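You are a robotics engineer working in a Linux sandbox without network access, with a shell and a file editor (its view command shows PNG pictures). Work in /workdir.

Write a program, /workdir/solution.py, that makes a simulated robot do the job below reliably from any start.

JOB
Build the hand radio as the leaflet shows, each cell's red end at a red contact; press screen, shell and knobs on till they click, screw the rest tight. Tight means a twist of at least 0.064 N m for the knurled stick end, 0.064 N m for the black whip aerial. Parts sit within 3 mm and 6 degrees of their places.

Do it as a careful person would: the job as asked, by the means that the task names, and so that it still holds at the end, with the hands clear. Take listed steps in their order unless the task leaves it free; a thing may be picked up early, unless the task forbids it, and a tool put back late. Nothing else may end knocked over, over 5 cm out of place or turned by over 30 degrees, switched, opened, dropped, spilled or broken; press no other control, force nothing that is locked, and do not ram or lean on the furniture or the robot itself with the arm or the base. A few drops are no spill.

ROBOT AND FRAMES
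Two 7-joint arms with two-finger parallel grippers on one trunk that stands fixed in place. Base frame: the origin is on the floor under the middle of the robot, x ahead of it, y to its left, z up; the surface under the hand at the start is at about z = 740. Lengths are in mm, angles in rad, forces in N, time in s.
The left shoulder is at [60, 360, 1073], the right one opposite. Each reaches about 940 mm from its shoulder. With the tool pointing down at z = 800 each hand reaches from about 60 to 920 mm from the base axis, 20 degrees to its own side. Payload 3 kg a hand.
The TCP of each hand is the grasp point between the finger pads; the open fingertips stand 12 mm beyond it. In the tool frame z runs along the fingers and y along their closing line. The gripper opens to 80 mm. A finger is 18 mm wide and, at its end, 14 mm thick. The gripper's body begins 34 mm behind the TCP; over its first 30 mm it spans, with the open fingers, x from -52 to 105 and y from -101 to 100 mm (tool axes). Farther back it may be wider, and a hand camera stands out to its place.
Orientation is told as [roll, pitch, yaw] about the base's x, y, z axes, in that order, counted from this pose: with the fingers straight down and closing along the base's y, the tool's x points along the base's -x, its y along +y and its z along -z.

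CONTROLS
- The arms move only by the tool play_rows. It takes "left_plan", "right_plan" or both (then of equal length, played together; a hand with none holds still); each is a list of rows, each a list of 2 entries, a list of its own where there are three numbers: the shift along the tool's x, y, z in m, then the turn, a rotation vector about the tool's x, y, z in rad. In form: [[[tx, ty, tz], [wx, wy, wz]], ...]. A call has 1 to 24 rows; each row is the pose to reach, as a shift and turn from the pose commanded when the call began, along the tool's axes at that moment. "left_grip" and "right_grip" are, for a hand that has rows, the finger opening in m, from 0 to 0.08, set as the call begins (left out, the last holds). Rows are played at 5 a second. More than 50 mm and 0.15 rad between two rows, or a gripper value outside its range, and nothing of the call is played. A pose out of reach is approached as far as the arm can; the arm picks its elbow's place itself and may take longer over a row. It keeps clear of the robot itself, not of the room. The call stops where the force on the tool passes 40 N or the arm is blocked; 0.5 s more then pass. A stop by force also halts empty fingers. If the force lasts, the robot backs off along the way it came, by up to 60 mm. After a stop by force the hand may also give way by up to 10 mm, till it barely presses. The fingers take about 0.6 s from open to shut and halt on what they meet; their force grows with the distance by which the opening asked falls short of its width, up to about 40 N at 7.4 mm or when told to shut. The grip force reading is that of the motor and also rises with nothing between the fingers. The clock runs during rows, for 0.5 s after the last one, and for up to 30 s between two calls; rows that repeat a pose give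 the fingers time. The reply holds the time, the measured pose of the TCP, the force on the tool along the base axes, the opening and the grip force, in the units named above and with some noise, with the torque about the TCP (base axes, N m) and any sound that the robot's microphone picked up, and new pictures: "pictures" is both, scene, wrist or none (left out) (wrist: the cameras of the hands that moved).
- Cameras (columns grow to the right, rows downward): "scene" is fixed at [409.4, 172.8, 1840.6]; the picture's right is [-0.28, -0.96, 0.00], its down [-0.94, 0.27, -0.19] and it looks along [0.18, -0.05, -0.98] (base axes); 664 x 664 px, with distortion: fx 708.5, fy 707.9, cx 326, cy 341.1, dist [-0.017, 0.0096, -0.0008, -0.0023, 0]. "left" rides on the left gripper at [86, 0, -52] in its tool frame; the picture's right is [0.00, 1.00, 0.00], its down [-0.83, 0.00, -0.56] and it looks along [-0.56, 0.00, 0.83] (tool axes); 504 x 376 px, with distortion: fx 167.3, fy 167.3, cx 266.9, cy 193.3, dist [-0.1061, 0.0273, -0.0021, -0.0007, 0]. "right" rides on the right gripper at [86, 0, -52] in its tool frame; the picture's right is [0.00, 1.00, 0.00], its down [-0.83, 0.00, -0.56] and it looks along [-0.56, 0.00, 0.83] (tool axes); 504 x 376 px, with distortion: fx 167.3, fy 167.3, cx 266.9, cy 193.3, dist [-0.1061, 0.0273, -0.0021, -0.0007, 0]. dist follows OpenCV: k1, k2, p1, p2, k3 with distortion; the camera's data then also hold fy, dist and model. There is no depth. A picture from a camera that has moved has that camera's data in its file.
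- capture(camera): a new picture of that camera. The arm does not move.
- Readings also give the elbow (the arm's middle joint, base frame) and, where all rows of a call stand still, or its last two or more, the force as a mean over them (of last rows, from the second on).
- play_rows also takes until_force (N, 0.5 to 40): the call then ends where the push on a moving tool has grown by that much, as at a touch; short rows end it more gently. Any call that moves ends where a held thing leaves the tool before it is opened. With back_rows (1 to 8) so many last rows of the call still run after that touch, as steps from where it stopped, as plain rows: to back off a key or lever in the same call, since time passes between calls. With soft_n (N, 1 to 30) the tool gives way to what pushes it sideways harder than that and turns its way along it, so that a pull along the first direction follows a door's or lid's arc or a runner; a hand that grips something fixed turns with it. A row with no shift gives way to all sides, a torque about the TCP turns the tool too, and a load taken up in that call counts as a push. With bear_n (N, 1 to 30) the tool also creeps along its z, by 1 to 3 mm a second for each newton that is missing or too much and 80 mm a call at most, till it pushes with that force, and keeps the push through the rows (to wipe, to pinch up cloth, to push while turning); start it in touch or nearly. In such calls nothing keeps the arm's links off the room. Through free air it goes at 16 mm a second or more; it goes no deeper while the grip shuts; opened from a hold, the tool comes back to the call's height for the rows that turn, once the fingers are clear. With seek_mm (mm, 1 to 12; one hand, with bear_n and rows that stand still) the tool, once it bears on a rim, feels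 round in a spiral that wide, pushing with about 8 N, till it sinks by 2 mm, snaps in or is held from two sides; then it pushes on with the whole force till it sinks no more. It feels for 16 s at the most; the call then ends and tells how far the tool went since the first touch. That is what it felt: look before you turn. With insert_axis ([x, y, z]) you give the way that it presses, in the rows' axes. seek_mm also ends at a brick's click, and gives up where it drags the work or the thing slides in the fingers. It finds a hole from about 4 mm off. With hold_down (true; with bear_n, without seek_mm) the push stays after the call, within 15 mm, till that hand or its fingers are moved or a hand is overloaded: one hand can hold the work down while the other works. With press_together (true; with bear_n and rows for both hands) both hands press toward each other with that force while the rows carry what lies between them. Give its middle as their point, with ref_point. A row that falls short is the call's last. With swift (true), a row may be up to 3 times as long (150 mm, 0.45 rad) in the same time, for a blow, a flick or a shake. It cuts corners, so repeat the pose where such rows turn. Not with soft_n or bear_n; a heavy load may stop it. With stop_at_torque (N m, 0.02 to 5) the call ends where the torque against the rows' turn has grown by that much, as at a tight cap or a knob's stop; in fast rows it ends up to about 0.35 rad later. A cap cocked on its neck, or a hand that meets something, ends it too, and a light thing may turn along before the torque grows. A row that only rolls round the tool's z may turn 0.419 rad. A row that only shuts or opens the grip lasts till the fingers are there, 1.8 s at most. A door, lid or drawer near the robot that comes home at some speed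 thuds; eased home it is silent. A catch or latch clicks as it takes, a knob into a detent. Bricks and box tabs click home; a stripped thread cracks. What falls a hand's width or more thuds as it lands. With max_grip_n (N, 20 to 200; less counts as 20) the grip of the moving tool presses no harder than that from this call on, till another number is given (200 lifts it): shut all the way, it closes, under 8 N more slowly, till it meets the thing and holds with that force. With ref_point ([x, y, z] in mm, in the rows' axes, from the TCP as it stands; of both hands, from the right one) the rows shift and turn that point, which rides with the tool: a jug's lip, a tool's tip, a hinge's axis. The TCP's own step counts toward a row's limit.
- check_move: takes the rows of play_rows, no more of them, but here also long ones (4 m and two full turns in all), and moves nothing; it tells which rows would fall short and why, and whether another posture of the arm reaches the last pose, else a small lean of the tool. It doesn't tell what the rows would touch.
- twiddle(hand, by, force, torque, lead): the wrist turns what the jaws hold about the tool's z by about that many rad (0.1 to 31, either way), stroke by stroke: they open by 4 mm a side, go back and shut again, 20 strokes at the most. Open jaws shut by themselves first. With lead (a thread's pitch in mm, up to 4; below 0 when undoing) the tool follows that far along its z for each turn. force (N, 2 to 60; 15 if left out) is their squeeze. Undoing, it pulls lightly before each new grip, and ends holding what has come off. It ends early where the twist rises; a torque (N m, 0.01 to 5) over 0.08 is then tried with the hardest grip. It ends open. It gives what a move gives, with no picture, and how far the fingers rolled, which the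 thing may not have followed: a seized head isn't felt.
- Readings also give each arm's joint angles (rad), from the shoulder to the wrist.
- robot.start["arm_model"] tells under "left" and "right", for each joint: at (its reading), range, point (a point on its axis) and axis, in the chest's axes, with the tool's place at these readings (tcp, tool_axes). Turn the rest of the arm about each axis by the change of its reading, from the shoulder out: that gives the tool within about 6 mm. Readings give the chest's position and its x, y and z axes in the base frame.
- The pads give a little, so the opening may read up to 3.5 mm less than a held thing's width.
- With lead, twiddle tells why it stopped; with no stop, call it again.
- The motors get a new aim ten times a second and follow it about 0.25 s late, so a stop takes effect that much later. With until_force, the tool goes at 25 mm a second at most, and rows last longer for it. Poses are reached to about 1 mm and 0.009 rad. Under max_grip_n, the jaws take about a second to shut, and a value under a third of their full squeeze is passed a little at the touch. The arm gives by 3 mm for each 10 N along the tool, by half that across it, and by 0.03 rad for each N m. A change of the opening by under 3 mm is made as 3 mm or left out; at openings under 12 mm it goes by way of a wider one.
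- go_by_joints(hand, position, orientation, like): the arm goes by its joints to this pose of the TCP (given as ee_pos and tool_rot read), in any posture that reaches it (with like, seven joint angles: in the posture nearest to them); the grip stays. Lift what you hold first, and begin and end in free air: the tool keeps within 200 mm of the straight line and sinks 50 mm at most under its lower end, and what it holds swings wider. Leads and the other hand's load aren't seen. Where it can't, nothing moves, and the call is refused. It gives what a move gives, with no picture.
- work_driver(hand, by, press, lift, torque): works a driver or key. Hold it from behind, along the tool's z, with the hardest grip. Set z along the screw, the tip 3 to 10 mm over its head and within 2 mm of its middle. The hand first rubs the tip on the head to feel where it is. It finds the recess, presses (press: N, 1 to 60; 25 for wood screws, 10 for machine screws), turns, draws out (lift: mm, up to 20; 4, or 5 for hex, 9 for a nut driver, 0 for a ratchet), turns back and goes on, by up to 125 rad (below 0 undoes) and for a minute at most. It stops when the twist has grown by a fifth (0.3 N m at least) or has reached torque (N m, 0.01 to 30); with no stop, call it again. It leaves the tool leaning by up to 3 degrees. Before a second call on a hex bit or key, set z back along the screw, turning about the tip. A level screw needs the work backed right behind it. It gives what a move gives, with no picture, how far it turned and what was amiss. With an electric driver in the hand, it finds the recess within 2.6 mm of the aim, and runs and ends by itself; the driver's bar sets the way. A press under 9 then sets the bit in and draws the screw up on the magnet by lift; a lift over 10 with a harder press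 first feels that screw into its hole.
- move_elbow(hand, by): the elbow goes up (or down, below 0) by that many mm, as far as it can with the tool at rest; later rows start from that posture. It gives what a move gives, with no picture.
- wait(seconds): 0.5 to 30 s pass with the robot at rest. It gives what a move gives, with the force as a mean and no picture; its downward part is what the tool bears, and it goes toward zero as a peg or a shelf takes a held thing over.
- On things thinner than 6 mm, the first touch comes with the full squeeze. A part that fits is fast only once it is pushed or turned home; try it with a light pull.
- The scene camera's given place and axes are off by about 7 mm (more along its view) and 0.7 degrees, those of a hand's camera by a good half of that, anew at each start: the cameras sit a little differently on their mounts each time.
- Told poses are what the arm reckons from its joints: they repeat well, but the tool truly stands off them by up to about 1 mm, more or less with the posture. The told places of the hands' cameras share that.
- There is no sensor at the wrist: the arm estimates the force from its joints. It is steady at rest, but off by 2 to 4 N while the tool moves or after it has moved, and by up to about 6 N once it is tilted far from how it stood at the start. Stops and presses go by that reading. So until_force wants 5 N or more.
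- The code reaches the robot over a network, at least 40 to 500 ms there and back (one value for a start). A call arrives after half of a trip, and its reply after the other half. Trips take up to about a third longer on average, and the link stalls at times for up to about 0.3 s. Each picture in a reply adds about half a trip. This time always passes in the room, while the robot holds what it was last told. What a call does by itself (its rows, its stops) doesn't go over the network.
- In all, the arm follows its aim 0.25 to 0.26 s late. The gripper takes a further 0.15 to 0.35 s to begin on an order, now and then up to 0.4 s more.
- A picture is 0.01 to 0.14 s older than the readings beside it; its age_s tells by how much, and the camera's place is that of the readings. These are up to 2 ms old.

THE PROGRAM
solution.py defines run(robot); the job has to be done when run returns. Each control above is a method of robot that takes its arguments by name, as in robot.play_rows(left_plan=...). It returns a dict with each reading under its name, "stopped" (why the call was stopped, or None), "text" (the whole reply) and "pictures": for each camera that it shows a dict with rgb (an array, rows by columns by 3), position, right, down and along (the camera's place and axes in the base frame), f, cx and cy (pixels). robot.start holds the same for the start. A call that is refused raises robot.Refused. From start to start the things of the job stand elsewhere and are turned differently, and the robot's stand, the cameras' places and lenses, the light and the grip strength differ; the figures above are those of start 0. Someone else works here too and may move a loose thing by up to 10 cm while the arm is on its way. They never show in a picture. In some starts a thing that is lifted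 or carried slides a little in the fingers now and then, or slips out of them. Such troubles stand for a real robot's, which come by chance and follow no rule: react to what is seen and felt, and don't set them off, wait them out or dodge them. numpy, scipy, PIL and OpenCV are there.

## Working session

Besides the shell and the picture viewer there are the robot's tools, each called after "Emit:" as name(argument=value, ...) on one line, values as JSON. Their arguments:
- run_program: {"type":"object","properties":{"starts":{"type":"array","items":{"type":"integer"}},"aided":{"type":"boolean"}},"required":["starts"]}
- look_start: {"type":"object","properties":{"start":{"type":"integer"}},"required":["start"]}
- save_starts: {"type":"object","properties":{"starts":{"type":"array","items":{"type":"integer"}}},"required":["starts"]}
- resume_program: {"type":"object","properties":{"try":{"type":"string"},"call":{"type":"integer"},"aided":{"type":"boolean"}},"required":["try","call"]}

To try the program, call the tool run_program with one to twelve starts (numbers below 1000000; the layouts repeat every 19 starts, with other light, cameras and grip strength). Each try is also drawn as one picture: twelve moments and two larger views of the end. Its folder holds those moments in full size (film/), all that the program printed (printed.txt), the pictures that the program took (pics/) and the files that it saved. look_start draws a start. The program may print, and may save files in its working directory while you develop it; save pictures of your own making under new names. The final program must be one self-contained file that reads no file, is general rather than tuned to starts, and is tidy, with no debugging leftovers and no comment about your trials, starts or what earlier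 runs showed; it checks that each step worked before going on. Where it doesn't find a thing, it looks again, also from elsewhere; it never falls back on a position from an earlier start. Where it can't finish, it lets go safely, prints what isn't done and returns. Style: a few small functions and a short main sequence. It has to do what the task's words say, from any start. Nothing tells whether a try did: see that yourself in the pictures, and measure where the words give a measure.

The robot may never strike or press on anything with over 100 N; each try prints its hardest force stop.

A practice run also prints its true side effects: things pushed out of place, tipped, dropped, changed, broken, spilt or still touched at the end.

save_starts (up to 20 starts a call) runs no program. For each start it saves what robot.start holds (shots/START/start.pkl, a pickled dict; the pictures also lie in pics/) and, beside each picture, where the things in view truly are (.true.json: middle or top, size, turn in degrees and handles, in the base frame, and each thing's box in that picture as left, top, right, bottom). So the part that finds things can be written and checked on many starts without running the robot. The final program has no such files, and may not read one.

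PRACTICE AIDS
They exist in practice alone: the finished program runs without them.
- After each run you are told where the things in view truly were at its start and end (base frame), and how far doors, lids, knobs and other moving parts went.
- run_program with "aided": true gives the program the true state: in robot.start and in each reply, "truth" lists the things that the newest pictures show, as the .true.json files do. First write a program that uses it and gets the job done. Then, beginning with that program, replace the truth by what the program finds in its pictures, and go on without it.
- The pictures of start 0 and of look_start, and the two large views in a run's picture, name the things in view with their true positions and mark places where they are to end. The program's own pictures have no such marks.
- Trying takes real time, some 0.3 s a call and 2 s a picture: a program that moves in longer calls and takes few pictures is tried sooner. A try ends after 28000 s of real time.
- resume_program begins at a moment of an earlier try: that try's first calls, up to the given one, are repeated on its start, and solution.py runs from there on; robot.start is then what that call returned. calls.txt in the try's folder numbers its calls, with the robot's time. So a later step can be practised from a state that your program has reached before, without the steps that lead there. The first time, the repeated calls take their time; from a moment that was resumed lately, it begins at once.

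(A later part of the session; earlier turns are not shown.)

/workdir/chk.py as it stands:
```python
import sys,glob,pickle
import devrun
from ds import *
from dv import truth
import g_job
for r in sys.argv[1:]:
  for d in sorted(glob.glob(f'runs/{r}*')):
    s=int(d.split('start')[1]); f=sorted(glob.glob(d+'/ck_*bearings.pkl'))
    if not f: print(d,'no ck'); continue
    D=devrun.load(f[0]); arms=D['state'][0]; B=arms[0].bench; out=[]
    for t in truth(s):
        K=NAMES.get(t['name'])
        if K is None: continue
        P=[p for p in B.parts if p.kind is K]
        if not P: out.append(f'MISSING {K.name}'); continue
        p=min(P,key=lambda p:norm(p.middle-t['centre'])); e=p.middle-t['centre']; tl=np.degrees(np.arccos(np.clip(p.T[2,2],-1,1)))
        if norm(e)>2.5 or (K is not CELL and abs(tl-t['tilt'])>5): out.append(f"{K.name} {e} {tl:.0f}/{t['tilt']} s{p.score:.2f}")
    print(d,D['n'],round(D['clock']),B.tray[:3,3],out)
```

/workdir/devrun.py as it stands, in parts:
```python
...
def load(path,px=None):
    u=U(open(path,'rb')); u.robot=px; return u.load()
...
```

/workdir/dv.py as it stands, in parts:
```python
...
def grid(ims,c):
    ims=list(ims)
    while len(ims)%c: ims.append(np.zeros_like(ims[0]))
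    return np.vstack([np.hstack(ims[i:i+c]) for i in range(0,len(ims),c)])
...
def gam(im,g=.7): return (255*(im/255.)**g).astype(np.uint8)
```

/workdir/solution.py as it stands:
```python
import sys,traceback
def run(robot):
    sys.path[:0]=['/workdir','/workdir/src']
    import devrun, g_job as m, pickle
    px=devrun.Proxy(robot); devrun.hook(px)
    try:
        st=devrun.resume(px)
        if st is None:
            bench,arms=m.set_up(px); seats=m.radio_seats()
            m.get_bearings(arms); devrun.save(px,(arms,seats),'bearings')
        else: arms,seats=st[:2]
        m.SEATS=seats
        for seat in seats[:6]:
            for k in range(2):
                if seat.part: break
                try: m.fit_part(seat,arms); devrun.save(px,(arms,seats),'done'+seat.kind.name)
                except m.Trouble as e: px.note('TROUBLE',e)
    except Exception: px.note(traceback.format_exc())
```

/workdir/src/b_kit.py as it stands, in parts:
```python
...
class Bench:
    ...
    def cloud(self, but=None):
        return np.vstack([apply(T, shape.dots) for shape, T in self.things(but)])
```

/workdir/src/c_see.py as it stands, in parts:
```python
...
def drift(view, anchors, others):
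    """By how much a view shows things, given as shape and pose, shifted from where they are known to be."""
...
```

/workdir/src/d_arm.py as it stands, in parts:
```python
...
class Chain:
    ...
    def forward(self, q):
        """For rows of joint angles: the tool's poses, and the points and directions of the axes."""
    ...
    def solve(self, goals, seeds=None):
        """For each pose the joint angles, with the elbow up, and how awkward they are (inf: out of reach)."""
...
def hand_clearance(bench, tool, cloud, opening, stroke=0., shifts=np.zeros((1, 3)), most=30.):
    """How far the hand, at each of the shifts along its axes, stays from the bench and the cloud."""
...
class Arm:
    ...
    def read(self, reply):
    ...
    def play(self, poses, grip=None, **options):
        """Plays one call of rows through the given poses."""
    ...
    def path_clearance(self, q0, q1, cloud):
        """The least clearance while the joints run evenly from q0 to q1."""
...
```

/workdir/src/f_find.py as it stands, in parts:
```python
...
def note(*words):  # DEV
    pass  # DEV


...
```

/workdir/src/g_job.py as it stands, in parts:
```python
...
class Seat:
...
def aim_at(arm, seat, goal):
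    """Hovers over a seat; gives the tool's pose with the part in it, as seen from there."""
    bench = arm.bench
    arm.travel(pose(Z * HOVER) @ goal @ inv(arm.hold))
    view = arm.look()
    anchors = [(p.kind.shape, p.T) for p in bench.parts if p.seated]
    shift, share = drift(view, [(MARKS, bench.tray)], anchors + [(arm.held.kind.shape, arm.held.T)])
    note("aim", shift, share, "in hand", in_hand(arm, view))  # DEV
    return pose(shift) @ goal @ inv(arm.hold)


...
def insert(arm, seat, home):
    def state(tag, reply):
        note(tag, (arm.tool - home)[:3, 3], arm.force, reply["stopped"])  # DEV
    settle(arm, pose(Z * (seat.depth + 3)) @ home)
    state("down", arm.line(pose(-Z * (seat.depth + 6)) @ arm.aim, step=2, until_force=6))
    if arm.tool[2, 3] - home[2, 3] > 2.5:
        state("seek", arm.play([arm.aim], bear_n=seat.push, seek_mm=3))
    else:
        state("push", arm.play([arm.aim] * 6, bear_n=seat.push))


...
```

```bash
cd /workdir; OMP_NUM_THREADS=1 python chk.py 009; sed -n '/CHECKPOINT bearings/,$p' runs/009_start3/trace.txt | grep "^#\|\['" | cut -c1-330
```

```text
runs/009_start11 183 332 [650.39 -49.74 749.25] ['sender [ -46.93 -450.68   -6.28] 121/0 s0.29']
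runs/009_start3 188 369 [ 649.64 -100.55  749.15] []
#188 CHECKPOINT bearings wall 508.9 cpu 40.1
#195 locate cell 0.593 [589.32 204.57 758.04] 3.41 1.57
#195 plan right 0.667 [ 8.98  0.58 36.2 ] 1.41e-06 1.42e-06
#198 pick cell right stroke 22 drift [ 0.22 -0.12 -0.02] 0.624
#199 at grip [-0.34  0.17  0.07] [-2.    4.    1.81]
#200 gripped 16.6 of 18.1 (array([-1.15, -0.33,  1.25]), array([ 0.3 , -6.65, 15.34]), 0.56)
#202 lifted (array([-0.73, -0.16,  1.15]), array([ 1.62, -2.36, -0.43]), 0.58)
#204 aim [-0.17 -0.18 -0.2 ] 0.879 in hand (array([-1.13, -0.22,  1.57]), array([  1.59, -13.74,   3.51]), 0.57)
#204 CHECKPOINT hovercell wall 552.7 cpu 41.3
#206 settle [-0.1   0.07 -0.52] [-0.    2.    2.43]
#207 down [ 0.43 -0.1   5.42] [-0.6  0.9  1.4] stopped in row 10 (right hand): the force on the tool changed by as much as was asked; the commanded pose now lies on the row's line, as far along as the tool got
  208 t423 play_ r 1x[0. 0. 0.] {'bear_n': 15, 'seek_mm': 3} -> [605.6 -56.1 775.1] F[ 0.  -6.9  9.4] w16.6  ['the right tool went since the first touch: [-0.6, -0.5, -3.6]']
#208 seek [-0.27 -0.4   1.42] [ 0.  -6.9  9.4] None
#211 CHECKPOINT donecell wall 617.7 cpu 41.4
#218 locate cell 0.408 [500.96 227.75 755.44] 3.58 1.35
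#218 plan right 0.981 [ 7.65  4.71 28.66] 0.175 0.0507
#221 pick cell right stroke 22 drift [-0.12  0.25 -0.04] 0.581
#222 at grip [-0.37 -0.02 -0.06] [-1.63 -0.53 -2.11]
#223 gripped 16.6 of 18.1 (array([-1.02,  0.13,  0.51]), array([ -0.08, -13.05,  -1.1 ]), 0.62)
#225 lifted (array([-1.17,  0.18,  0.56]), array([ -0.04, -12.53,  -3.42]), 0.63)
#227 aim [ 0.17  0.41 -0.04] 0.836 in hand (array([-0.88,  0.01,  0.18]), array([-0.43, -5.93,  2.94]), 0.55)
#227 CHECKPOINT hovercell wall 664.4 cpu 42.5
#229 settle [0.21 0.29 0.23] [-4.08 -3.29 -1.58]
#230 down [ 0.01 -0.3   0.46] [-0.7  1.8  1.9] stopped in row 11 (right hand): the force on the tool changed by as much as was asked; the commanded pose now lies on the row's line, as far along as the tool got
#231 push [0.51 0.2  0.36] [-4.8  0.4 13.6] None
#234 CHECKPOINT donecell wall 684.0 cpu 42.5
#239 locate sender 0.385 [743.37 281.65 769.15] 0.996 3.94e-08
#239 plan left 0.537 [ 0.  -0.  20.8] 1.41e-06 1.41e-06
#241 pick sender left stroke 22 drift [-0.49 -0.3  -0.02] 0.57
#242 at grip [0.18 0.06 0.23] [-2.   -0.    2.25]
#243 gripped 15.3 of 15.6 (array([-0.04,  0.05, -0.04]), array([  0.27, -13.34,   2.15]), 0.5)
#245 lifted (array([ 0.01,  0.12, -0.21]), array([ 14.14, -10.01,  -6.96]), 0.51)
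#247 aim [-0.75  0.77 -0.  ] 0.713 in hand (array([-0.26, -0.01,  0.35]), array([-2.46, -9.07, -4.77]), 0.44)
#247 CHECKPOINT hoversender wall 723.4 cpu 43.3
#249 settle [ 0.06 -0.39 -0.19] [-0.    2.    0.83]
#250 down [ 0.61 -0.14  0.39] [0.6 0.4 2.1] stopped in row 8 (left hand): the force on the tool changed by as much as was asked; the commanded pose now lies on the row's line, as far along as the tool got
#251 push [ 0.81 -0.34  0.19] [-1.5  1.6  6.9] None
#254 CHECKPOINT donesender wall 745.6 cpu 43.3
#261 locate speaker 0.415 [ 738.61 -147.18  757.83] 0.852 1.49e-08
#261 plan right 1.09 [-0.   -0.   20.75] 1.41e-06 1.41e-06
#265 pick speaker right stroke 22 drift [ 0.05 -0.52 -0.01] 0.583
#266 at grip [0.12 0.   0.02] [-0.    4.    0.59]
#267 gripped 16.8 of 17.8 (array([-0.33,  0.21,  0.2 ]), array([ -1.45, -15.42,  -0.03]), 0.65)
#269 lifted (array([ 0.12, -0.24,  0.13]), array([ 5.71, -5.18,  0.24]), 0.56)
#273 aim [0.53 0.42 0.01] 0.789 in hand (array([-0.78,  0.08,  0.59]), array([  4.42, -14.2 ,  -0.  ]), 0.64)
#273 CHECKPOINT hoverspeaker wall 798.6 cpu 45.4
#275 settle [-0.61 -0.19  0.03] [-0.    3.    2.43]
#276 down [0.19 0.3  5.87] [-0.6  0.1  1. ] stopped in row 5 (right hand): the force on the tool changed by as much as was asked; the commanded pose now lies on the row's line, as far along as the tool got
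  277 t542 play_ r 1x[0. 0. 0.] {'bear_n': 8, 'seek_mm': 3} -> [ 606.7 -100.4  774.6] F[-0.2  0.6  3.1] w17.0 stopped in row 1 (right hand): it sank and bears again, or is held from two sides; the commanded pose is now the measured one ['the right tool went since the first touch: [-1.0, -0.5, -5.3]', 'stopped in row 1 (right han
#277 seek [-0.81 -0.2   0.27] [-0.2  0.6  3.1] stopped in row 1 (right hand): it sank and bears again, or is held from two sides; the commanded pose is now the measured one
#280 CHECKPOINT donespeaker wall 819.4 cpu 45.5
#285 locate board 0.536 [631.03  64.56 761.34] 0.216 1.49e-08
#285 plan right 2.48 [13.   0.  16.9] 1.41e-06 1.41e-06
#288 pick board right stroke 22 drift [ 0.65 -0.17  0.05] 0.717
#289 at grip [-0.02  0.59 -0.05] [ 3.   -0.   -0.66]
#290 gripped 28.8 of 30 (array([ 0.04,  0.5 , -0.9 ]), array([-5.49, -0.13, -2.14]), 0.62)
#292 lifted (array([-0.43, -0.05, -0.47]), array([-10.01,  -0.09,  -1.16]), 0.62)
#296 aim [0.18 0.75 0.04] 0.793 in hand (array([-0.69, -0.01, -0.58]), array([ -4.62, -16.68,  -1.14]), 0.64)
#296 CHECKPOINT hoverboard wall 870.1 cpu 46.6
#298 settle [-0.04  0.04 -0.  ] [0.   0.   0.22]
#299 down [ 0.06 -0.04  0.7 ] [-0.7  0.6  1.9] stopped in row 8 (right hand): the force on the tool changed by as much as was asked; the commanded pose now lies on the row's line, as far along as the tool got
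#300 push [0.46 0.06 0.6 ] [-2.5 -0.4  7.6] None
#303 CHECKPOINT doneboard wall 891.5 cpu 46.7
#308 locate screen 0.569 [739.92 139.23 761.28] 0.361 0
#308 plan left 0.901 [ 0.  -2.  25.5] 1.41e-06 1.41e-06
#312 pick screen left stroke 22 drift [-0.14  0.3   0.03] 0.577
#313 at grip [-0.24  0.13 -0.13] [-0.   -2.   -0.61]
#314 gripped 27.1 of 27.6 (array([-0.36, -0.2 ,  0.1 ]), array([ 5.19, -7.84,  3.43]), 0.54)
#316 lifted (array([-1.16, -0.26,  0.51]), array([ 4.22, -5.96,  7.66]), 0.49)
#318 aim [-0.63  0.72  0.01] 0.716 in hand (array([-1.09, -0.18,  0.46]), array([ -3.98, -12.63,   2.47]), 0.58)
#318 CHECKPOINT hoverscreen wall 931.1 cpu 47.8
#320 settle [-0.19  0.19 -0.11] [ 0.   -2.    1.83]
#321 down [-0.21  0.41  2.01] [0.8 2.2 2. ] stopped in row 8 (left hand): the force on the tool changed by as much as was asked; the commanded pose now lies on the row's line, as far along as the tool got
  322 t619 play_ l 6x[0. 0. 0.] {'bear_n': 25} -> [ 641.  -102.5  785.3] F[-6.2  8.4 24.2] w27.1  ['heard: snap']
#322 push [ 0.59 -0.39  0.51] [-6.2  8.4 24.2] None
#325 CHECKPOINT donescreen wall 954.1 cpu 47.8
```

```bash
cd /workdir && sed -n '/CHECKPOINT bearings/,$p' runs/009_start11/trace.txt | grep "^#" | grep -v CHECK | cut -c1-200
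```

```text
#190 locate cell 0.485 [589.77 255.39 758.16] 2.03 1.57
#190 plan left 0.667 [ 7.97 -4.17 36.2 ] 1.41e-06 1.41e-06
#192 pick cell left stroke 22 drift [ 0.35  0.55 -0.02] 0.469
#193 at grip [-0.49  0.37  0.24] [-4.    2.    1.38]
#194 gripped 16.6 of 17.9 (array([ 0.86,  0.17, -0.14]), array([ 0.45,  4.1 , -3.24]), 0.42)
#196 lifted (array([-1.6 , -0.08,  1.27]), array([ -3.22, -11.59,  -7.89]), 0.58)
#198 aim [0.14 0.22 0.08] 0.747 in hand (array([-1.74, -0.18,  1.6 ]), array([ -1.32, -20.36,  -6.84]), 0.43)
#200 settle [0.11 1.1  0.05] [-0.    0.   -5.93]
#201 down [0.2  0.21 5.35] [-0.7  1.   0.9] stopped in row 9 (left hand): the force on the tool changed by as much as was asked; the commanded pose now lies on the row's line, as far along as the tool
#202 seek [-0.8   0.51  1.05] [ 1.5  0.1 -0.5] stopped in row 1 (left hand): it sank and bears again, or is held from two sides; the commanded pose is now the measured one
#211 locate cell 0.436 [433.88 179.76 748.84] 2.83 1.57
#211 plan right 1.84 [ 7.68 -4.42 29.76] 0.175 0.175
#214 pick cell right stroke 22 drift [-0.07 -0.   -0.01] 0.56
#215 at grip [ 0.23 -0.12  0.18] [-2.23  3.47 -4.34]
#216 gripped 16.9 of 18 (array([-1.85,  0.16,  1.  ]), array([  1.2, -13.4,  -2.1]), 0.51)
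#218 lifted (array([-1.76,  0.02,  1.01]), array([ -1.54, -16.82,   6.17]), 0.53)
#222 aim [-0.32  0.25 -0.  ] 0.743 in hand (array([-1.6 ,  0.12,  0.69]), array([  0.09, -12.78,   0.05]), 0.49)
#224 settle [-0.8  -0.55 -0.33] [-0.71  0.47  4.01]
#225 down [-0.24 -0.64 13.38] [0.4 0.2 1.1] stopped in row 4 (right hand): the force on the tool changed by as much as was asked; the commanded pose now lies on the row's line, as far along as the too
#226 seek [-0.44 -0.54  0.58] [0.9 0.7 1.9] stopped in row 1 (right hand): it sank and bears again, or is held from two sides; the commanded pose is now the measured one
#237 locate sender 0.172 [ 801.54 -264.17  768.01] 55.5 0.223
#249 identify sender [ 766.9  -229.41  758.25] [('sender', 0.12)]
#255 identify sender [ 847.05 -281.18  749.25] [('sender', 0.17)]
#263 identify sender [ 730.96 -249.51  758.25] [('sender', 0.0)]
#269 identify sender [ 731.03 -273.51  758.25] [('sender', 0.14)]
#275 identify sender [ 735.11 -301.5   758.25] [('sender', 0.12)]
#313 identify sender [ 831.03 -273.22  749.25] [('sender', 0.17)]
#321 identify sender [ 855.05 -281.15  749.25] [('sender', 0.14)]
#328 identify sender [853.67 202.84 749.25] [('sender', 0.29)]
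#328 TROUBLE the sender was not where it had been
#336 locate sender 0.464 [858.66 185.67 760.31] 5.04 2.11e-08
#336 TROUBLE no plan
#344 locate speaker 0.368 [756.46 100.65 758.02] 0.474 1.49e-08
#344 plan left 1.12 [-0.   -0.   20.75] 1.41e-06 1.41e-06
#348 pick speaker left stroke 22 drift [ 0.46 -0.57  0.  ] 0.553
#349 at grip [-0.73  0.42 -0.23] [4.   3.   0.82]
#350 gripped 16.9 of 17.9 (array([-1.08,  0.33,  0.59]), array([ 2.58, 23.66, -0.04]), 0.54)
#352 lifted (array([-1.44, -0.01,  0.72]), array([ 0.51, 21.12, -0.01]), 0.52)
#354 aim [-0.33 -0.55  0.15] 0.763 in hand (array([-0.47, -0.17,  0.74]), array([ 3.85, -8.51, -0.22]), 0.59)
#356 settle [-0.22  0.54  0.78] [-2.    1.   -0.93]
#357 down [ 0.34 -0.42  5.02] [0.  0.9 0.3] stopped in row 5 (left hand): the force on the tool changed by as much as was asked; the commanded pose now lies on the row's line, as far along as the tool
#358 seek [-0.16 -0.22  0.02] [-0.2  1.1  0.9] stopped in row 1 (left hand): it sank and bears again, or is held from two sides; the commanded pose is now the measured one
#367 locate board 0.601 [631.06 115.28 761.43] 0.262 2.58e-08
#367 plan right 2.48 [13.   0.  16.9] 1.41e-06 1.41e-06
#370 pick board right stroke 22 drift [ 0.59 -0.23 -0.02] 0.719
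#371 at grip [ 0.3  -0.24 -0.45] [-3.   -2.    1.77]
#372 gripped 28.8 of 30 (array([ 0.34, -0.2 , -0.44]), array([ 5.5 , -6.12,  4.07]), 0.69)
#374 lifted (array([ 0.35,  0.01, -0.52]), array([7.73, 1.14, 1.56]), 0.77)
#376 aim [-0.58 -0.38  0.05] 0.88 in hand (array([ 0.34, -0.03, -0.44]), array([ 7.74, -2.22,  3.11]), 0.76)
#378 settle [-0.11  0.05 -0.14] [-2.    3.   -1.13]
#379 down [0.41 0.05 0.44] [ 0.7 -0.3  0.1] stopped in row 8 (right hand): the force on the tool changed by as much as was asked; the commanded pose now lies on the row's line, as far along as the too
#380 push [0.41 0.35 0.34] [-2.8 -2.7  7.9] None
#388 locate screen 0.619 [747.07 326.42 761.47] 0.438 0
#388 plan left 0.965 [ 0.  -2.  25.5] 1.41e-06 1.41e-06
#390 pick screen left stroke 22 drift [-0.14  0.03  0.03] 0.624
#391 at grip [-0.14 -0.11  0.35] [ 2.   -0.   -0.64]
#392 gripped 27.2 of 27.6 (array([ 0.13, -0.19, -0.86]), array([  8.53, -33.52,   7.73]), 0.51)
#394 lifted (array([-0.88, -0.03,  0.34]), array([  0.89, -11.89,   1.77]), 0.56)
#396 aim [-0.54 -0.36  0.07] 0.789 in hand (array([-1.05, -0.09,  0.54]), array([  0.02, -12.92,   2.06]), 0.57)
#398 settle [ 0.26  0.05 -0.43] [-1.02  5.    6.07]
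#399 down [ 0.15 -0.04  7.93] [ 0.3  1.9 -1.8] stopped in row 6 (left hand): the force on the tool changed by as much as was asked; the commanded pose now lies on the row's line, as far along as the t
#400 seek [0.35 1.46 0.93] [-0.4  1.2 -0.1] stopped in row 1 (left hand): it sank and bears again, or is held from two sides; the commanded pose is now the measured one
```

```bash
cd /workdir && grep "heard" runs/009_start*/trace.txt | cut -c1-100,300-700; grep " 400 t" runs/009_start11/trace.txt; python - <<'E'
p='/workdir/src/g_job.py'; s=open(p).read()
s=s.replace('''        state("seek", arm.play([arm.aim], bear_n=seat.push, seek_mm=3))
    else:
        state("push", arm.play([arm.aim] * 6, bear_n=seat.push))
''','''        state("seek", arm.play([arm.aim], bear_n=seat.push, seek_mm=3))
    state("push", arm.play([arm.aim] * 6, bear_n=seat.push))
''')
s=s.replace('''note(tag, (arm.tool - home)[:3, 3], arm.force, reply["stopped"])''','''note(tag, (arm.tool - home)[:3, 3], arm.force, str(reply["stopped"])[29:70], [w for w in reply["text"].split("\\n") if "heard" in w])''')
s=s.replace('''    anchors = [(p.kind.shape, p.T) for p in bench.parts if p.seated]
    shift, share = drift(view, [(MARKS, bench.tray)], anchors + [(arm.held.kind.shape, arm.held.T)])
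''','''    seated, load = [(p.kind.shape, p.T) for p in bench.parts if p.seated], [(arm.held.kind.shape, arm.held.T)]
    if len(seated) > 10:
        shift, share = drift(view, seated[6:], load)
    else:
        shift, share = drift(view, [(MARKS, bench.tray)], seated + load)
''')
open(p,'w').write(s)
p='/workdir/solution.py'; s=open(p).read()
s=s.replace("seats[:6]","seats[:13]")
open(p,'w').write(s)
E
echo "009_start3 325" > resume.txt
```

```text
runs/009_start11/trace.txt:  400 t702 play_ l 1x[0. 0. 0.] {'bear_n': 25, 'seek_mm': 3} -> [641.6 -5uch: [0.1, 1.5, -0.9]', 'heard: snap', 'stopped in row 1 (left hand): it sank and bears again, or is held from two sides; the commanded pose is now the measured one']
runs/009_start3/trace.txt:  322 t619 play_ l 6x[0. 0. 0.] {'bear_n': 25} -> [ 641.  -102.5  785.3] F
  400 t702 play_ l 1x[0. 0. 0.] {'bear_n': 25, 'seek_mm': 3} -> [641.6 -50.8 785.4] F[-0.4  1.2 -0.1] w27.2 stopped in row 1 (left hand): it sank and bears again, or is held from two sides; the commanded pose is now the measured one ['the left tool went since the first touch: [0.1, 1.5, -0.9]', 'heard: snap', 'stopped in row 1 (left hand): it sank and bears again, or is held from two sides; the commanded pose is now the measured one']
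```

Emit:
resume_program(try="009_start3", call=325, aided=true)

```text
start 3: the program ran to its end; ended at 958 s after 165 calls; force stops 0; side effects: none; picture: runs/010_start3/film.png
truly, at the start (base frame, mm): round cell middle [501.0, 228.0, 756.0], turned -21.0 degrees; red stick gimbal middle [641.0, 281.0, 773.0], turned 55.0 degrees; trim pot middle [464.0, -89.0, 761.0], turned -160.0 degrees; round cell middle [589.0, 205.0, 758.0], turned -90.0 degrees; blue stick gimbal middle [665.0, 140.0, 773.0], turned -90.0 degrees; trim pot middle [493.0, 153.0, 761.0], turned -82.0 degrees; small speaker middle [739.0, -147.0, 758.0], turned -107.0 degrees; main circuit board middle [631.0, 65.0, 761.0], turned -90.0 degrees; sender module middle [743.0, 282.0, 769.0], turned -109.0 degrees; radio screen middle [740.0, 140.0, 761.0], turned -90.0 degrees; upper radio shell middle [655.0, -345.0, 769.0], turned -90.0 degrees; orange trim knob middle [476.0, -245.0, 747.0], turned -63.0 degrees; orange trim knob middle [529.0, -198.0, 756.0], turned 17.0 degrees; knurled stick end middle [527.0, -154.0, 755.0], turned 173.0 degrees; knurled stick end middle [522.0, -233.0, 755.0], turned 156.0 degrees; black whip aerial middle [755.0, -260.0, 790.0], turned -90.0 degrees
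truly, at the end (base frame, mm): round cell middle [606.0, -148.0, 766.0], turned -90.0 degrees; red stick gimbal middle [650.0, -50.0, 778.0], turned 90.0 degrees; trim pot middle [692.0, -42.0, 775.0], turned -90.0 degrees; round cell middle [605.0, -52.0, 766.0], turned -90.0 degrees; blue stick gimbal middle [645.0, -143.0, 776.0], turned 119.0 degrees; trim pot middle [691.0, -158.0, 775.0], turned -90.0 degrees; sender module middle [694.0, -100.0, 774.0], turned -90.0 degrees; radio screen middle [640.0, -100.0, 772.0], turned -90.0 degrees; upper radio shell middle [658.0, -94.0, 797.0], turned -99.0 degrees; orange trim knob middle [690.0, -159.0, 809.0], turned -69.0 degrees; orange trim knob middle [708.0, -41.0, 806.0], turned 18.0 degrees; knurled stick end middle [526.0, -154.0, 755.0], turned 178.0 degrees; black whip aerial middle [755.0, -260.0, 790.0], turned -90.0 degrees; lower radio shell middle [649.0, -100.0, 759.0], turned -90.0 degrees; blue kit board middle [650.0, -100.0, 749.0], turned -90.0 degrees; hand radio leaflet middle [909.0, -104.0, 873.0], turned -92.0 degrees
```

```bash
cd /workdir; cat runs/010_start3/trace.txt | grep "^#" | grep -v "CHECK\|settle\|at grip" | cut -c1-200
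```

```text
#325 resumed /workdir/runs/009_start3/ck_325_donescreen.pkl 622.6 622.6
#330 locate pot 0.571 [463.44 -89.06 760.92] 0.4 0
#330 plan right 0.635 [ 0.   0.  21.8] 1.41e-06 1.41e-06
#334 pick pot right stroke 22 drift [ 0.24  0.04 -0.  ] 0.582
#336 gripped 17.2 of 17.8 (array([-0.61, -0.13, -0.33]), array([ 0.97, -4.9 , -0.04]), 0.54)
#338 lifted (array([-0.49, -0.03, -0.69]), array([6.21, 4.88, 1.04]), 0.6)
#342 aim [0.12 0.45 0.  ] 0.711 in hand (array([ 0.4 , -0.05, -1.09]), array([-1.89, 22.3 , -1.16]), 0.62)
#345 down [ 0.12 -0.11  6.07] [-0.9  0.7  1.8] : the force on the tool changed by as muc []
#346 seek [-0.18 -0.01 -0.33] [-0.1  0.9  2.2] : it sank and bears again, or is held fro []
#347 push [ 0.12  0.19 -0.43] [-2.5 -0.3  7.4]  []
#355 locate pot 0.542 [492.71 152.51 761.1 ] 0.554 1.49e-08
#355 plan right 0.59 [ 0.   0.  23.8] 1.41e-06 1.41e-06
#358 pick pot right stroke 22 drift [ 0.27 -0.11 -0.01] 0.645
#360 gripped 17 of 17.8 (array([-0.74,  0.39,  0.14]), array([ 0.19, 10.91,  1.71]), 0.52)
#362 lifted (array([-0.26, -0.01, -0.13]), array([-5.06,  3.02, -1.93]), 0.61)
#366 aim [0.75 0.34 0.03] 0.851 in hand (array([-0.8 , -0.05,  0.29]), array([2.69, 7.3 , 2.63]), 0.6)
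#369 down [-0.16  0.4   0.62] [0.7 1.6 2.6] : the force on the tool changed by as muc []
#370 push [-0.16  0.4   0.62] [0.7 1.7 7.8]  []
#378 locate red gimbal 0.551 [640.76 280.31 772.61] 0.29 3.33e-08
#378 plan left 1.78 [  0.  -16.   27.5] 1.41e-06 1.41e-06
#382 pick red gimbal left stroke 22 drift [ 0.46 -0.07 -0.1 ] 0.566
#384 gripped 43.3 of 43.6 (array([-0.84,  0.04,  0.85]), array([ 1.64, -2.32,  0.3 ]), 0.6)
#386 lifted (array([-1.18,  0.08,  0.95]), array([1.3 , 5.57, 2.04]), 0.64)
#390 aim [-0.04  0.39 -0.  ] 0.685 in hand (array([-0.85, -0.07,  0.8 ]), array([ 6.77, 14.12,  8.7 ]), 0.61)
#393 down [0.46 0.18 0.74] [1.3 1.8 1.8]  the force on the tool changed by as much []
#394 push [0.56 0.08 0.64] [-1.3  3.7  7.6]  []
#403 locate blue gimbal 0.502 [665.12 139.42 772.57] 0.513 1.49e-08
#403 plan left 1.73 [16.   0.  27.5] 1.41e-06 1.41e-06
#405 pick blue gimbal left stroke 22 drift [ 0.19  0.02 -0.07] 0.563
#407 gripped 43.3 of 43.6 (array([-0.81,  0.11,  0.24]), array([ -1.22,  -0.05, -10.12]), 0.59)
#409 lifted (array([-1.19, -0.19,  0.87]), array([ 3.91, -0.94, -5.28]), 0.58)
#413 aim [0.19 0.49 0.07] 0.691 in hand (array([-1.19,  0.08,  2.08]), array([ 7.61,  5.46, -1.39]), 0.43)
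#416 down [-0.35 -0.13  3.18] [0.5 2.  1.7]  the force on the tool changed by as much []
#417 seek [-0.75  0.27  0.98] [17.5 -0.9  6.4]  []
#418 push [-0.85  0.37  0.98] [17.6 -0.8  7.5]  []
#426 locate upper shell 0.817 [ 654.49 -345.59  768.71] 0.308 1.17e-07
#426 plan right 0.937 [13.8  0.  37.8] 1.42e-06 1.41e-06
#428 pick upper shell right stroke 22 drift [0.09 0.15 0.04] 0.768
#430 gripped 11.5 of 12 (array([-0.  , -0.06, -0.11]), array([-2.19, -2.34,  2.12]), 0.76)
#432 lifted (array([ 0.15, -0.17,  0.02]), array([ 0.62, -0.58,  3.13]), 0.81)
#434 aim [-0.25  0.09  0.01] 0.74 in hand (array([ 0.16, -0.08,  0.02]), array([ 1.  , -0.84,  3.74]), 0.83)
#437 down [ 0.07 -0.18 22.27] [1.2 1.4 2.7] : the force on the tool changed by as muc []
#438 seek [ 3.77 -2.48 15.07] [-0.4  0.5  5.6] : it sank and bears again, or is held fro []
#439 push [ 5.67 -1.68 14.87] [-5.3 -1.9 28.1]  []
#446 locate knob 0.291 [ 528.61 -198.66  755.35] 1.27 0.0151
#446 plan left 0.77 [-0.  -0.  15.2] 0.0151 1.41e-06
#449 pick knob left stroke 22 drift [-0.21 -0.04 -0.02] 0.567
#451 gripped 19.1 of 20 (array([-1.13, -0.13, -0.47]), array([ -2.24, -12.27,   0.25]), 0.52)
#453 lifted (array([-2.11, -0.09, -0.02]), array([ -0.62, -18.32,   0.31]), 0.76)
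#456 aim [ 0.83 -0.85  0.  ] 0.0311 in hand (array([-1.41, -0.55, -0.59]), array([-6.49, -0.42,  0.01]), 0.38)
#459 down [ 0.41 -0.12 12.23] [2.2 1.7 2.2]  the force on the tool changed by as much []
#460 seek [-1.09 -0.42 12.13] [2.4 0.6 7.8]  []
#461 push [ 0.71 -0.72 11.53] [-1.8  3.5 24.9]  []
#471 locate knob 0.404 [ 475.07 -245.81  747.22] 0.418 1.49e-08
#471 plan right 0.579 [-0.  -0.  14.2] 1.41e-06 1.41e-06
#475 pick knob right stroke 22 drift [ 0.49  0.04 -0.04] 0.706
#477 gripped 18.7 of 20.1 (array([-0.41, -0.13,  0.2 ]), array([ -1.13, -11.8 ,   0.35]), 0.45)
#479 lifted (array([-1.78, -0.01,  0.93]), array([ -0.71, -15.24,  -0.  ]), 0.71)
#482 aim [-0.79  0.31  0.  ] 0.0877 in hand (array([-1.37, -0.16,  0.66]), array([ -0.61, -14.28,   0.18]), 0.45)
#485 down [ 0.44  0.04 14.58] [-0.6  1.3  3.7] : the force on the tool changed by as muc []
#486 seek [ 1.94 -3.86 10.48] [ 3.5 -1.1  9.2]  []
#487 push [ 3.94 -1.26  9.48] [ 5.2  0.4 24.6]  []
```

View /workdir/runs/010_start3/film.png

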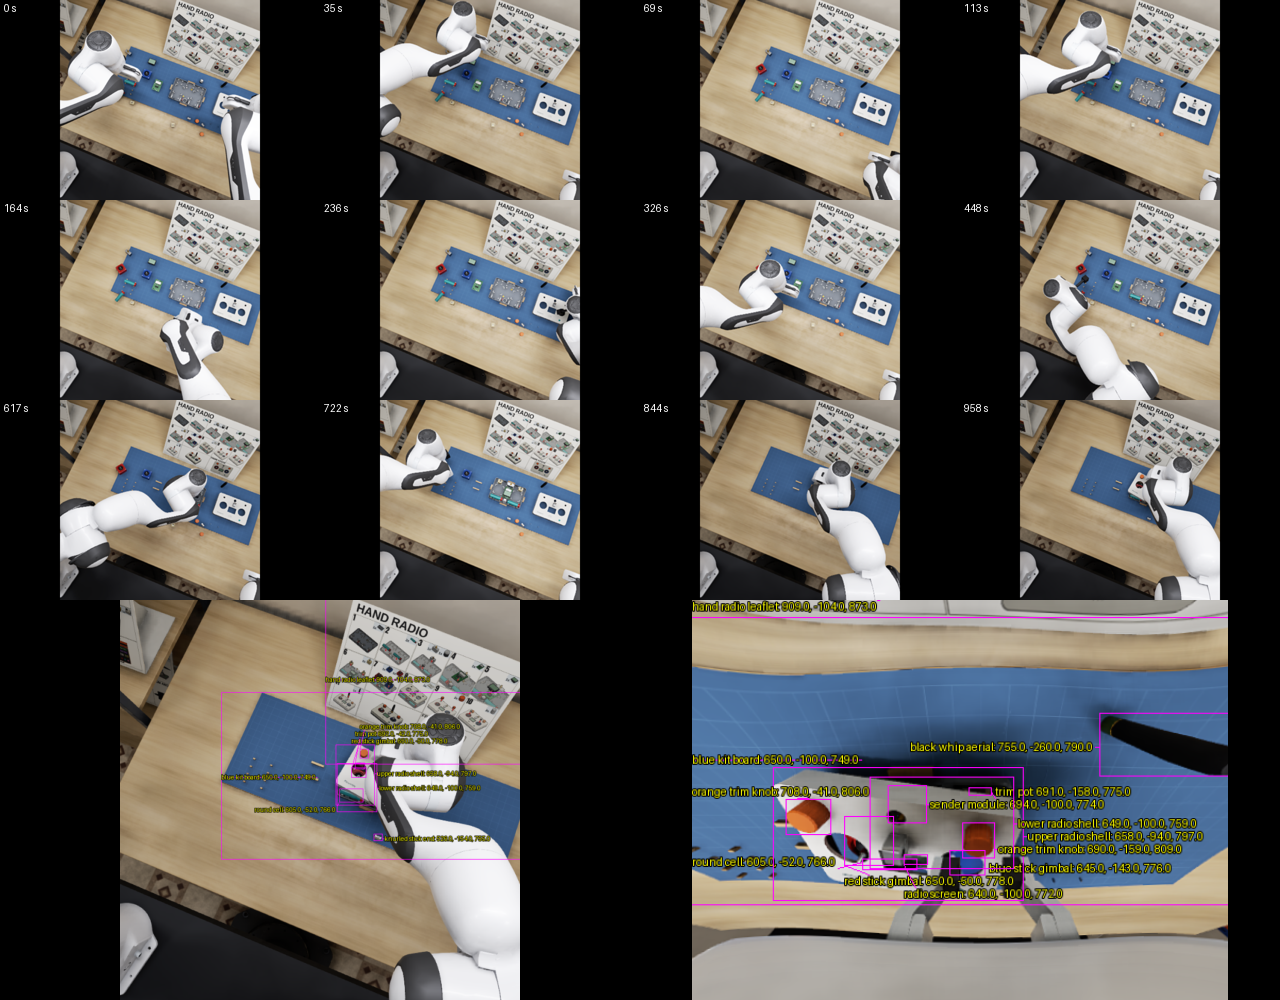

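```bash
cd /workdir && grep CHECK runs/010_start3/trace.txt; ls runs/010_start3/pics | head -100 | tr '\n' ' '; sed -n '/^#413/,/^#421/p' runs/010_start3/trace.txt | cut -c1-400
```

```text
#342 CHECKPOINT hoverpot wall 74.6 cpu 2.72
#350 CHECKPOINT donepot wall 117.5 cpu 2.78
#366 CHECKPOINT hoverpot wall 189.2 cpu 3.92
#373 CHECKPOINT donepot wall 219.7 cpu 3.97
#390 CHECKPOINT hoverred gimbal wall 291.3 cpu 6.64
#397 CHECKPOINT donered gimbal wall 333.5 cpu 6.7
#413 CHECKPOINT hoverblue gimbal wall 395.1 cpu 9.42
#421 CHECKPOINT doneblue gimbal wall 513.7 cpu 9.52
#434 CHECKPOINT hoverupper shell wall 568.6 cpu 10.5
#442 CHECKPOINT doneupper shell wall 667.1 cpu 10.6
#456 CHECKPOINT hoverknob wall 720.3 cpu 12
#464 CHECKPOINT doneknob wall 854.7 cpu 12.1
#482 CHECKPOINT hoverknob wall 924.9 cpu 13.9
#490 CHECKPOINT doneknob wall 1066.9 cpu 14
374_left.json 374_left.png 377_right.json 377_right.png 379_right.json 379_right.png 383_right.json 383_right.png 385_right.json 385_right.png 387_right.json 387_right.png 392_right.json 392_right.png 400_right.json 400_right.png 403_left.json 403_left.png 405_left.json 405_left.png 408_right.json 408_right.png 411_right.json 411_right.png 413_right.json 413_right.png 417_right.json 417_right.png 424_right.json 424_right.png 427_left.json 427_left.png 429_left.json 429_left.png 433_left.json 433_left.png 436_left.json 436_left.png 438_left.json 438_left.png 442_left.json 442_left.png 449_left.json 449_left.png 453_left.json 453_left.png 455_left.json 455_left.png 457_left.json 457_left.png 460_left.json 460_left.png 462_left.json 462_left.png 466_left.json 466_left.png 474_left.json 474_left.png 478_right.json 478_right.png 480_right.json 480_right.png 482_right.json 482_right.png 484_right.json 484_right.png 486_right.json 486_right.png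 488_right.json 488_right.png 497_right.json 497_right.png 499_right.json 499_right.png 501_right.json 501_right.png 504_left.json 504_left.png 506_left.json 506_left.png 508_left.json 508_left.png 511_left.json 511_left.png 520_left.json 520_left.png 523_right.json 523_right.png 527_right.json 527_right.png 531_right.json 531_right.png 533_right.json 533_right.png 535_right.json 535_right.png 538_right.json 538_right.png 547_right.json 547_right.png #413 aim [0.19 0.49 0.07] 0.691 in hand (array([-1.19,  0.08,  2.08]), array([ 7.61,  5.46, -1.39]), 0.43)
#413 CHECKPOINT hoverblue gimbal wall 395.1 cpu 9.42
  414 t771 play_ l 1x[-0.19  0.49 33.43]  -> [ 666.  -149.9  793.3] F[-0.2  2.2 -0.2] w43.3  []
  415 t772 play_ l 1x[ 0.55 -0.18  0.69]  -> [ 664.7 -150.3  792.3] F[0.2 2.2 0.4] w43.3  []
#415 settle [ 0.75 -0.23  0.32] [-0.    2.    0.63]
  416 t774 play_ l 8x[ 0.   -0.01 14.5 ] {'until_force': 6} -> [ 665.1 -150.2  784.3] F[0.5 2.  1.7] w43.3 stopped in row 8 (left hand): the force on the tool changed by as much as was asked; the commanded pose now lies on the row's line, as far along as the tool got ["stopped in row 8 (left hand): the force on the tool changed by as much as was asked; the commanded pose now lies on the row's line
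#416 down [-0.35 -0.13  3.18] [0.5 2.  1.7]  the force on the tool changed by as much []
  417 t792 play_ l 1x[0. 0. 0.] {'bear_n': 8, 'seek_mm': 3} -> [ 664.7 -149.8  782.1] F[17.5 -0.9  6.4] w43.3  ['the left tool went since the first touch: [-0.5, 0.4, -1.9]']
#417 seek [-0.75  0.27  0.98] [17.5 -0.9  6.4]  []
  418 t794 play_ l 6x[0. 0. 0.] {'bear_n': 8} -> [ 664.6 -149.7  782.1] F[17.6 -0.8  7.5] w43.3  []
#418 push [-0.85  0.37  0.98] [17.6 -0.8  7.5]  []
  419 t796 play_ l 1x[0. 0. 0.] {'left_grip': 0.0486} -> [ 664.7 -149.7  782.1] F[2.  1.1 0.6] w48.3  []
  420 t797 play_ l 2x[ -0.22  -0.22 -45.  ]  -> [ 658.1 -150.2  820.7] F[0.9 2.  0.4] w48.3  []
  421 t798 play_ l 1x[0. 0. 0.] {'pictures': 'wrist'} -> [ 658.2 -150.5  820.4] F[0.8 2.2 0.3] w48.3  []
#421 CHECKPOINT doneblue gimbal wall 513.7 cpu 9.52
```

```bash
cd /workdir && for f in runs/009_start3 runs/010_start3; do grep -A4 "6x\[0. 0. 0.\] {'bear_n'" $f/trace.txt | grep -v '^#' | grep -v wrist | cut -c1-130; done | head -70; python - <<'E'
import cv2,glob,numpy as np
from dv import grid,gam
fs=['457_left','460_left','462_left','466_left','474_left','484_right']
cv2.imwrite('v/a.png',grid([gam(cv2.imread(f'runs/010_start3/pics/{f}.png')) for f in fs],3))
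E
```

```text
  231 t466 play_ r 6x[0. 0. 0.] {'bear_n': 15} -> [ 606.6 -144.3  774.5] F[-4.8  0.4 13.6] w16.6  []
  232 t468 play_ r 1x[0. 0. 0.] {'right_grip': 0.0231} -> [ 606.4 -144.4  774.5] F[-1.1  1.   2.4] w22.7  []
  233 t469 play_ r 2x[ -2.43   0.09 -44.93]  -> [ 606.3 -144.1  813.3] F[-0.7  1.1  0.9] w22.7  []
--
  251 t500 play_ l 6x[0. 0. 0.] {'bear_n': 8} -> [ 694.7 -100.   774.4] F[-1.5  1.6  6.9] w15.3  []
  252 t502 play_ l 1x[0. 0. 0.] {'left_grip': 0.0206} -> [694.7 -99.9 774.5] F[0.4 0.3 1.2] w20.4  []
  253 t503 play_ l 2x[ -0.18   0.09 -45.  ]  -> [694.1 -99.9 815.3] F[0.9 1.1 0.1] w20.4  []
--
  300 t583 play_ r 6x[0. 0. 0.] {'bear_n': 8} -> [665.1 -99.7 775.2] F[-2.5 -0.4  7.6] w28.8  []
  301 t585 play_ r 1x[0. 0. 0.] {'right_grip': 0.035} -> [665.  -99.7 775.3] F[-0.4  1.5  2.4] w34.9  []
  302 t586 play_ r 2x[  0.    -0.18 -45.  ]  -> [ 664.9 -100.   816.2] F[-0.6  1.   1.4] w34.9  []
--
  322 t619 play_ l 6x[0. 0. 0.] {'bear_n': 25} -> [ 641.  -102.5  785.3] F[-6.2  8.4 24.2] w27.1  ['heard: snap']
  323 t621 play_ l 1x[0. 0. 0.] {'left_grip': 0.0326} -> [ 640.9 -102.4  785.2] F[0.2 2.4 1.6] w33.2  []
  324 t622 play_ l 2x[ -0.04   0.09 -45.  ]  -> [ 640.3 -101.5  817.3] F[1.6 0.7 0.2] w33.2  []
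  347 t661 play_ r 6x[0. 0. 0.] {'bear_n': 8} -> [692.3 -42.1 775.2] F[-2.5 -0.3  7.4] w17.2  []
  348 t663 play_ r 1x[0. 0. 0.] {'right_grip': 0.0228} -> [692.2 -42.2 775.3] F[-0.1  0.9  1.6] w23.3  []
  349 t664 play_ r 2x[ -0.22  -0.22 -45.  ]  -> [692.  -42.3 817.2] F[1.  1.1 1.5] w23.3  []
--
  370 t701 play_ r 6x[0. 0. 0.] {'bear_n': 8} -> [ 692.5 -157.9  777.5] F[0.7 1.7 7.8] w17.0  []
  371 t703 play_ r 1x[0. 0. 0.] {'right_grip': 0.0228} -> [ 692.5 -157.9  777.5] F[0.4 1.5 2.5] w23.1  []
  372 t704 play_ r 2x[ -0.09  -0.13 -45.  ]  -> [ 691.7 -158.   819.1] F[-0.2  1.7  1.4] w23.1  []
--
  394 t741 play_ l 6x[0. 0. 0.] {'bear_n': 8} -> [666.2 -50.1 781.2] F[-1.3  3.7  7.6] w43.0  []
  395 t743 play_ l 1x[0. 0. 0.] {'left_grip': 0.0486} -> [666.2 -50.  781.3] F[1.6 1.5 1.7] w48.3  []
  396 t744 play_ l 2x[  0.    -0.13 -45.  ]  -> [666.3 -50.1 822.2] F[1.1 2.4 0.8] w48.3  []
--
  418 t794 play_ l 6x[0. 0. 0.] {'bear_n': 8} -> [ 664.6 -149.7  782.1] F[17.6 -0.8  7.5] w43.3  []
  419 t796 play_ l 1x[0. 0. 0.] {'left_grip': 0.0486} -> [ 664.7 -149.7  782.1] F[2.  1.1 0.6] w48.3  []
  420 t797 play_ l 2x[ -0.22  -0.22 -45.  ]  -> [ 658.1 -150.2  820.7] F[0.9 2.  0.4] w48.3  []
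--
  439 t842 play_ r 6x[0. 0. 0.] {'bear_n': 30} -> [ 669.  -102.1  813.3] F[-5.3 -1.9 28.1] w11.5  []
  440 t844 play_ r 1x[0. 0. 0.] {'right_grip': 0.017} -> [ 669.  -102.3  813.6] F[0.3 1.1 3. ] w16.6  []
  441 t845 play_ r 2x[  0.31   0.13 -45.  ]  -> [ 666.7 -103.9  843.6] F[-0.7  0.5  2.3] w16.6  []
--
  461 t894 play_ l 6x[0. 0. 0.] {'bear_n': 25} -> [693.3 -44.1 812.3] F[-1.8  3.5 24.9] w19.1  []
  462 t895 play_ l 1x[0. 0. 0.] {'left_grip': 0.025} -> [693.6 -43.8 811.9] F[1.1 2.2 1.5] w25.2  []
  463 t896 play_ l 2x[  0.     0.49 -45.  ]  -> [690.1 -42.4 840.7] F[1.5 0.7 0.6] w25.2  []
--
  487 t954 play_ r 6x[0. 0. 0.] {'bear_n': 25} -> [ 694.9 -159.5  808.9] F[ 5.2  0.4 24.6] w18.7  []
  488 t956 play_ r 1x[0. 0. 0.] {'right_grip': 0.0251} -> [ 695.2 -159.2  810. ] F[ 1.4 -0.4  3.2] w24.8  []
  489 t957 play_ r 2x[ -0.54  -0.76 -44.99]  -> [ 690.2 -161.   839. ] F[0.1 1.4 0.7] w24.8  []
```

View /workdir/v/a.png

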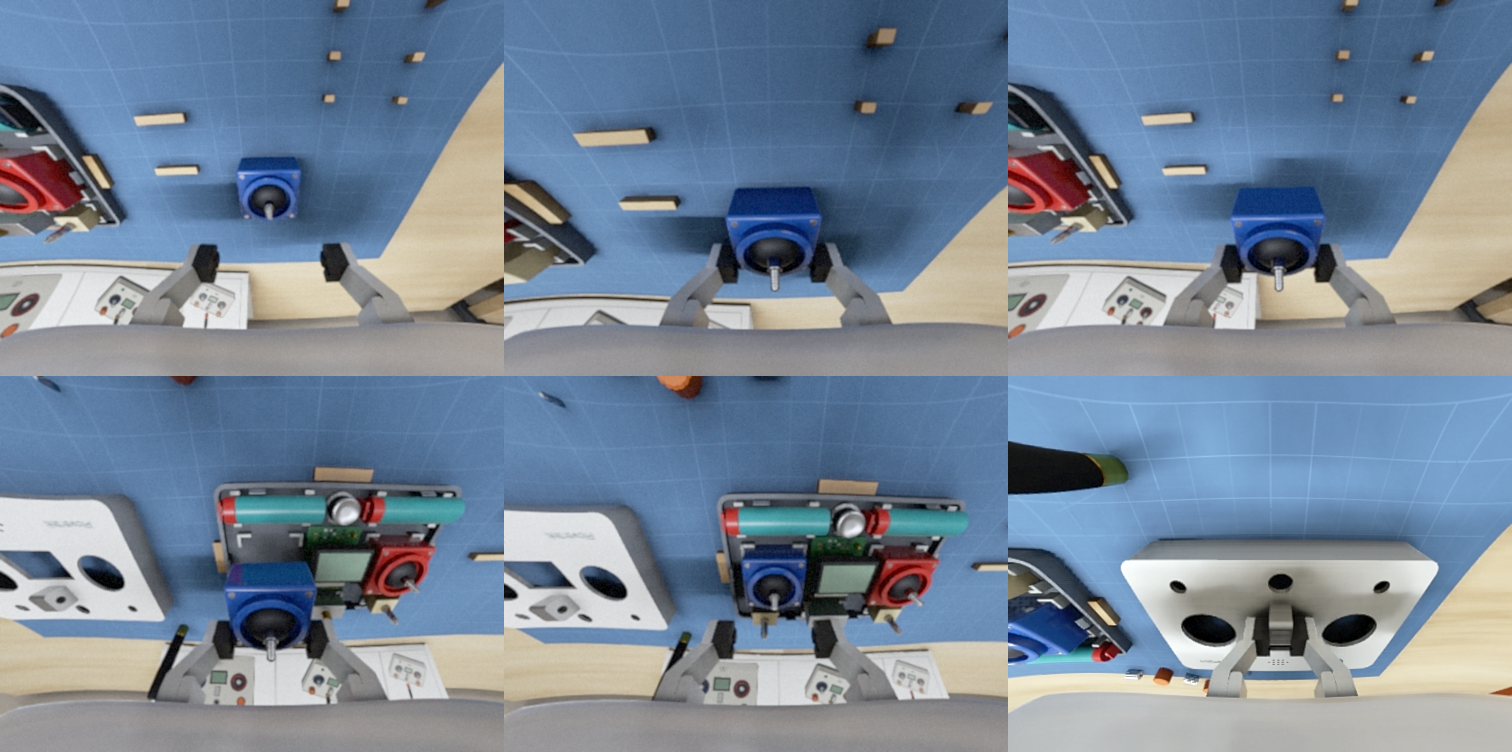

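```bash
cd /workdir && sed -n '/^#421/,/^#430/p' runs/010_start3/trace.txt | cut -c1-200; cat > t12.py <<'E'
import devrun
from ds import *
from g_job import *
arms,seats=devrun.load('runs/010_start3/ck_421_donebluegimbal.pkl')['state']
a=arms[0]; B=a.bench; cloud=B.cloud()
q1=a.chain.solve(a.home)[0][0]; print(a.joints,q1,a.path_clearance(a.joints,q1,cloud))
qs=a.joints+np.outer(np.linspace(0,.2,21),q1-a.joints)
for T in a.chain.forward(qs)[0]: print(T[:3,3],hand_clearance(B,T,cloud,a.opening))
E
OMP_NUM_THREADS=1 python t12.py
```

```text
#421 CHECKPOINT doneblue gimbal wall 513.7 cpu 9.52
  422 t802 go_by l   -> [ 369.9  479.6 1000.1] F[1.3 1.7 0.3] w48.3  []
  423 t804 go_by r   -> [ 693.2 -342.3  864.7] F[0.3 0.5 1.7] w23.1  []
  424 t805 play_ r 1x[0. 0. 0.] {'pictures': 'wrist'} -> [ 693.1 -342.5  864.6] F[0.4 0.6 1.7] w23.1  []
  425 t810 go_by r   -> [ 661.1 -361.7  870.9] F[0.4 1.  0.4] w23.1  []
  426 t811 play_ r 1x[0. 0. 0.] {'pictures': 'wrist'} -> [ 661.2 -361.6  870.9] F[0.4 1.  0.3] w23.1  []
#426 locate upper shell 0.817 [ 654.49 -345.59  768.71] 0.308 1.17e-07
#426 plan right 0.937 [13.8  0.  37.8] 1.42e-06 1.41e-06
  427 t813 go_by r   -> [ 668.6 -345.2  831.3] F[-0.8 -1.   2.4] w23.1  []
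  428 t814 play_ r 1x[0. 0. 0.] {'pictures': 'wrist', 'right_grip': 0.034} -> [ 668.5 -345.4  831.3] F[-1.  -0.3  2.3] w34.0  []
#428 pick upper shell right stroke 22 drift [0.09 0.15 0.04] 0.768
  429 t816 play_ r 2x[ 0.09 -0.15 44.96] {'until_force': 8} -> [ 668.6 -345.7  786.1] F[-0.4  0.7  2. ] w34.0  []
#429 at grip [-0.13  0.29  0.41] [-3.   -1.99 -3.96]
  430 t818 play_ r 1x[0. 0. 0.] {'pictures': 'wrist', 'max_grip_n': 45, 'right_grip': 0.0} -> [ 668.4 -345.4  786.2] F[0.  1.4 2.7] w11.5  []
#430 gripped 11.5 of 12 (array([-0.  , -0.06, -0.11]), array([-2.19, -2.34,  2.12]), 0.76)
[ 0.69  1.13  0.03  0.93 -0.03  1.09  0.72] [-0.37 -0.59  0.    2.83 -0.    0.9  -0.37] 22.000076241958027
[ 658.51 -150.67  820.92] [20.7]
[ 662.86 -143.53  825.72] [15.26]
[ 667.05 -136.28  830.5 ] [17.51]
[ 671.09 -128.95  835.25] [22.28]
[ 674.97 -121.51  839.99] [27.02]
[ 678.69 -113.99  844.7 ] [30.]
[ 682.24 -106.38  849.38] [30.]
[685.64 -98.69 854.04] [30.]
[688.87 -90.92 858.67] [30.]
[691.93 -83.08 863.27] [30.]
[694.82 -75.16 867.84] [30.]
[697.54 -67.18 872.37] [30.]
[700.1  -59.13 876.87] [30.]
[702.48 -51.02 881.33] [30.]
[704.69 -42.86 885.75] [30.]
[706.72 -34.65 890.13] [30.]
[708.58 -26.39 894.48] [30.]
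[710.26 -18.08 898.78] [30.]
[711.77  -9.74 903.03] [30.]
[713.1   -1.36 907.24] [30.]
[714.26   7.05 911.4 ] [30.]
```

```bash
cd /workdir && ls runs/010_start3/film; python - <<'E'
import cv2,glob,numpy as np
from dv import grid,gam
fs=['474_left','478_right','480_right','482_right']
cv2.imwrite('v/a.png',grid([cv2.resize(gam(cv2.imread(f'runs/010_start3/pics/{f}.png')),None,fx=1.5,fy=1.5,interpolation=cv2.INTER_CUBIC) for f in fs],2))
E
```

```text
00_0s.png
01_35s.png
02_69s.png
03_113s.png
04_164s.png
05_236s.png
06_326s.png
07_448s.png
08_617s.png
09_722s.png
10_844s.png
11_958s.png
```

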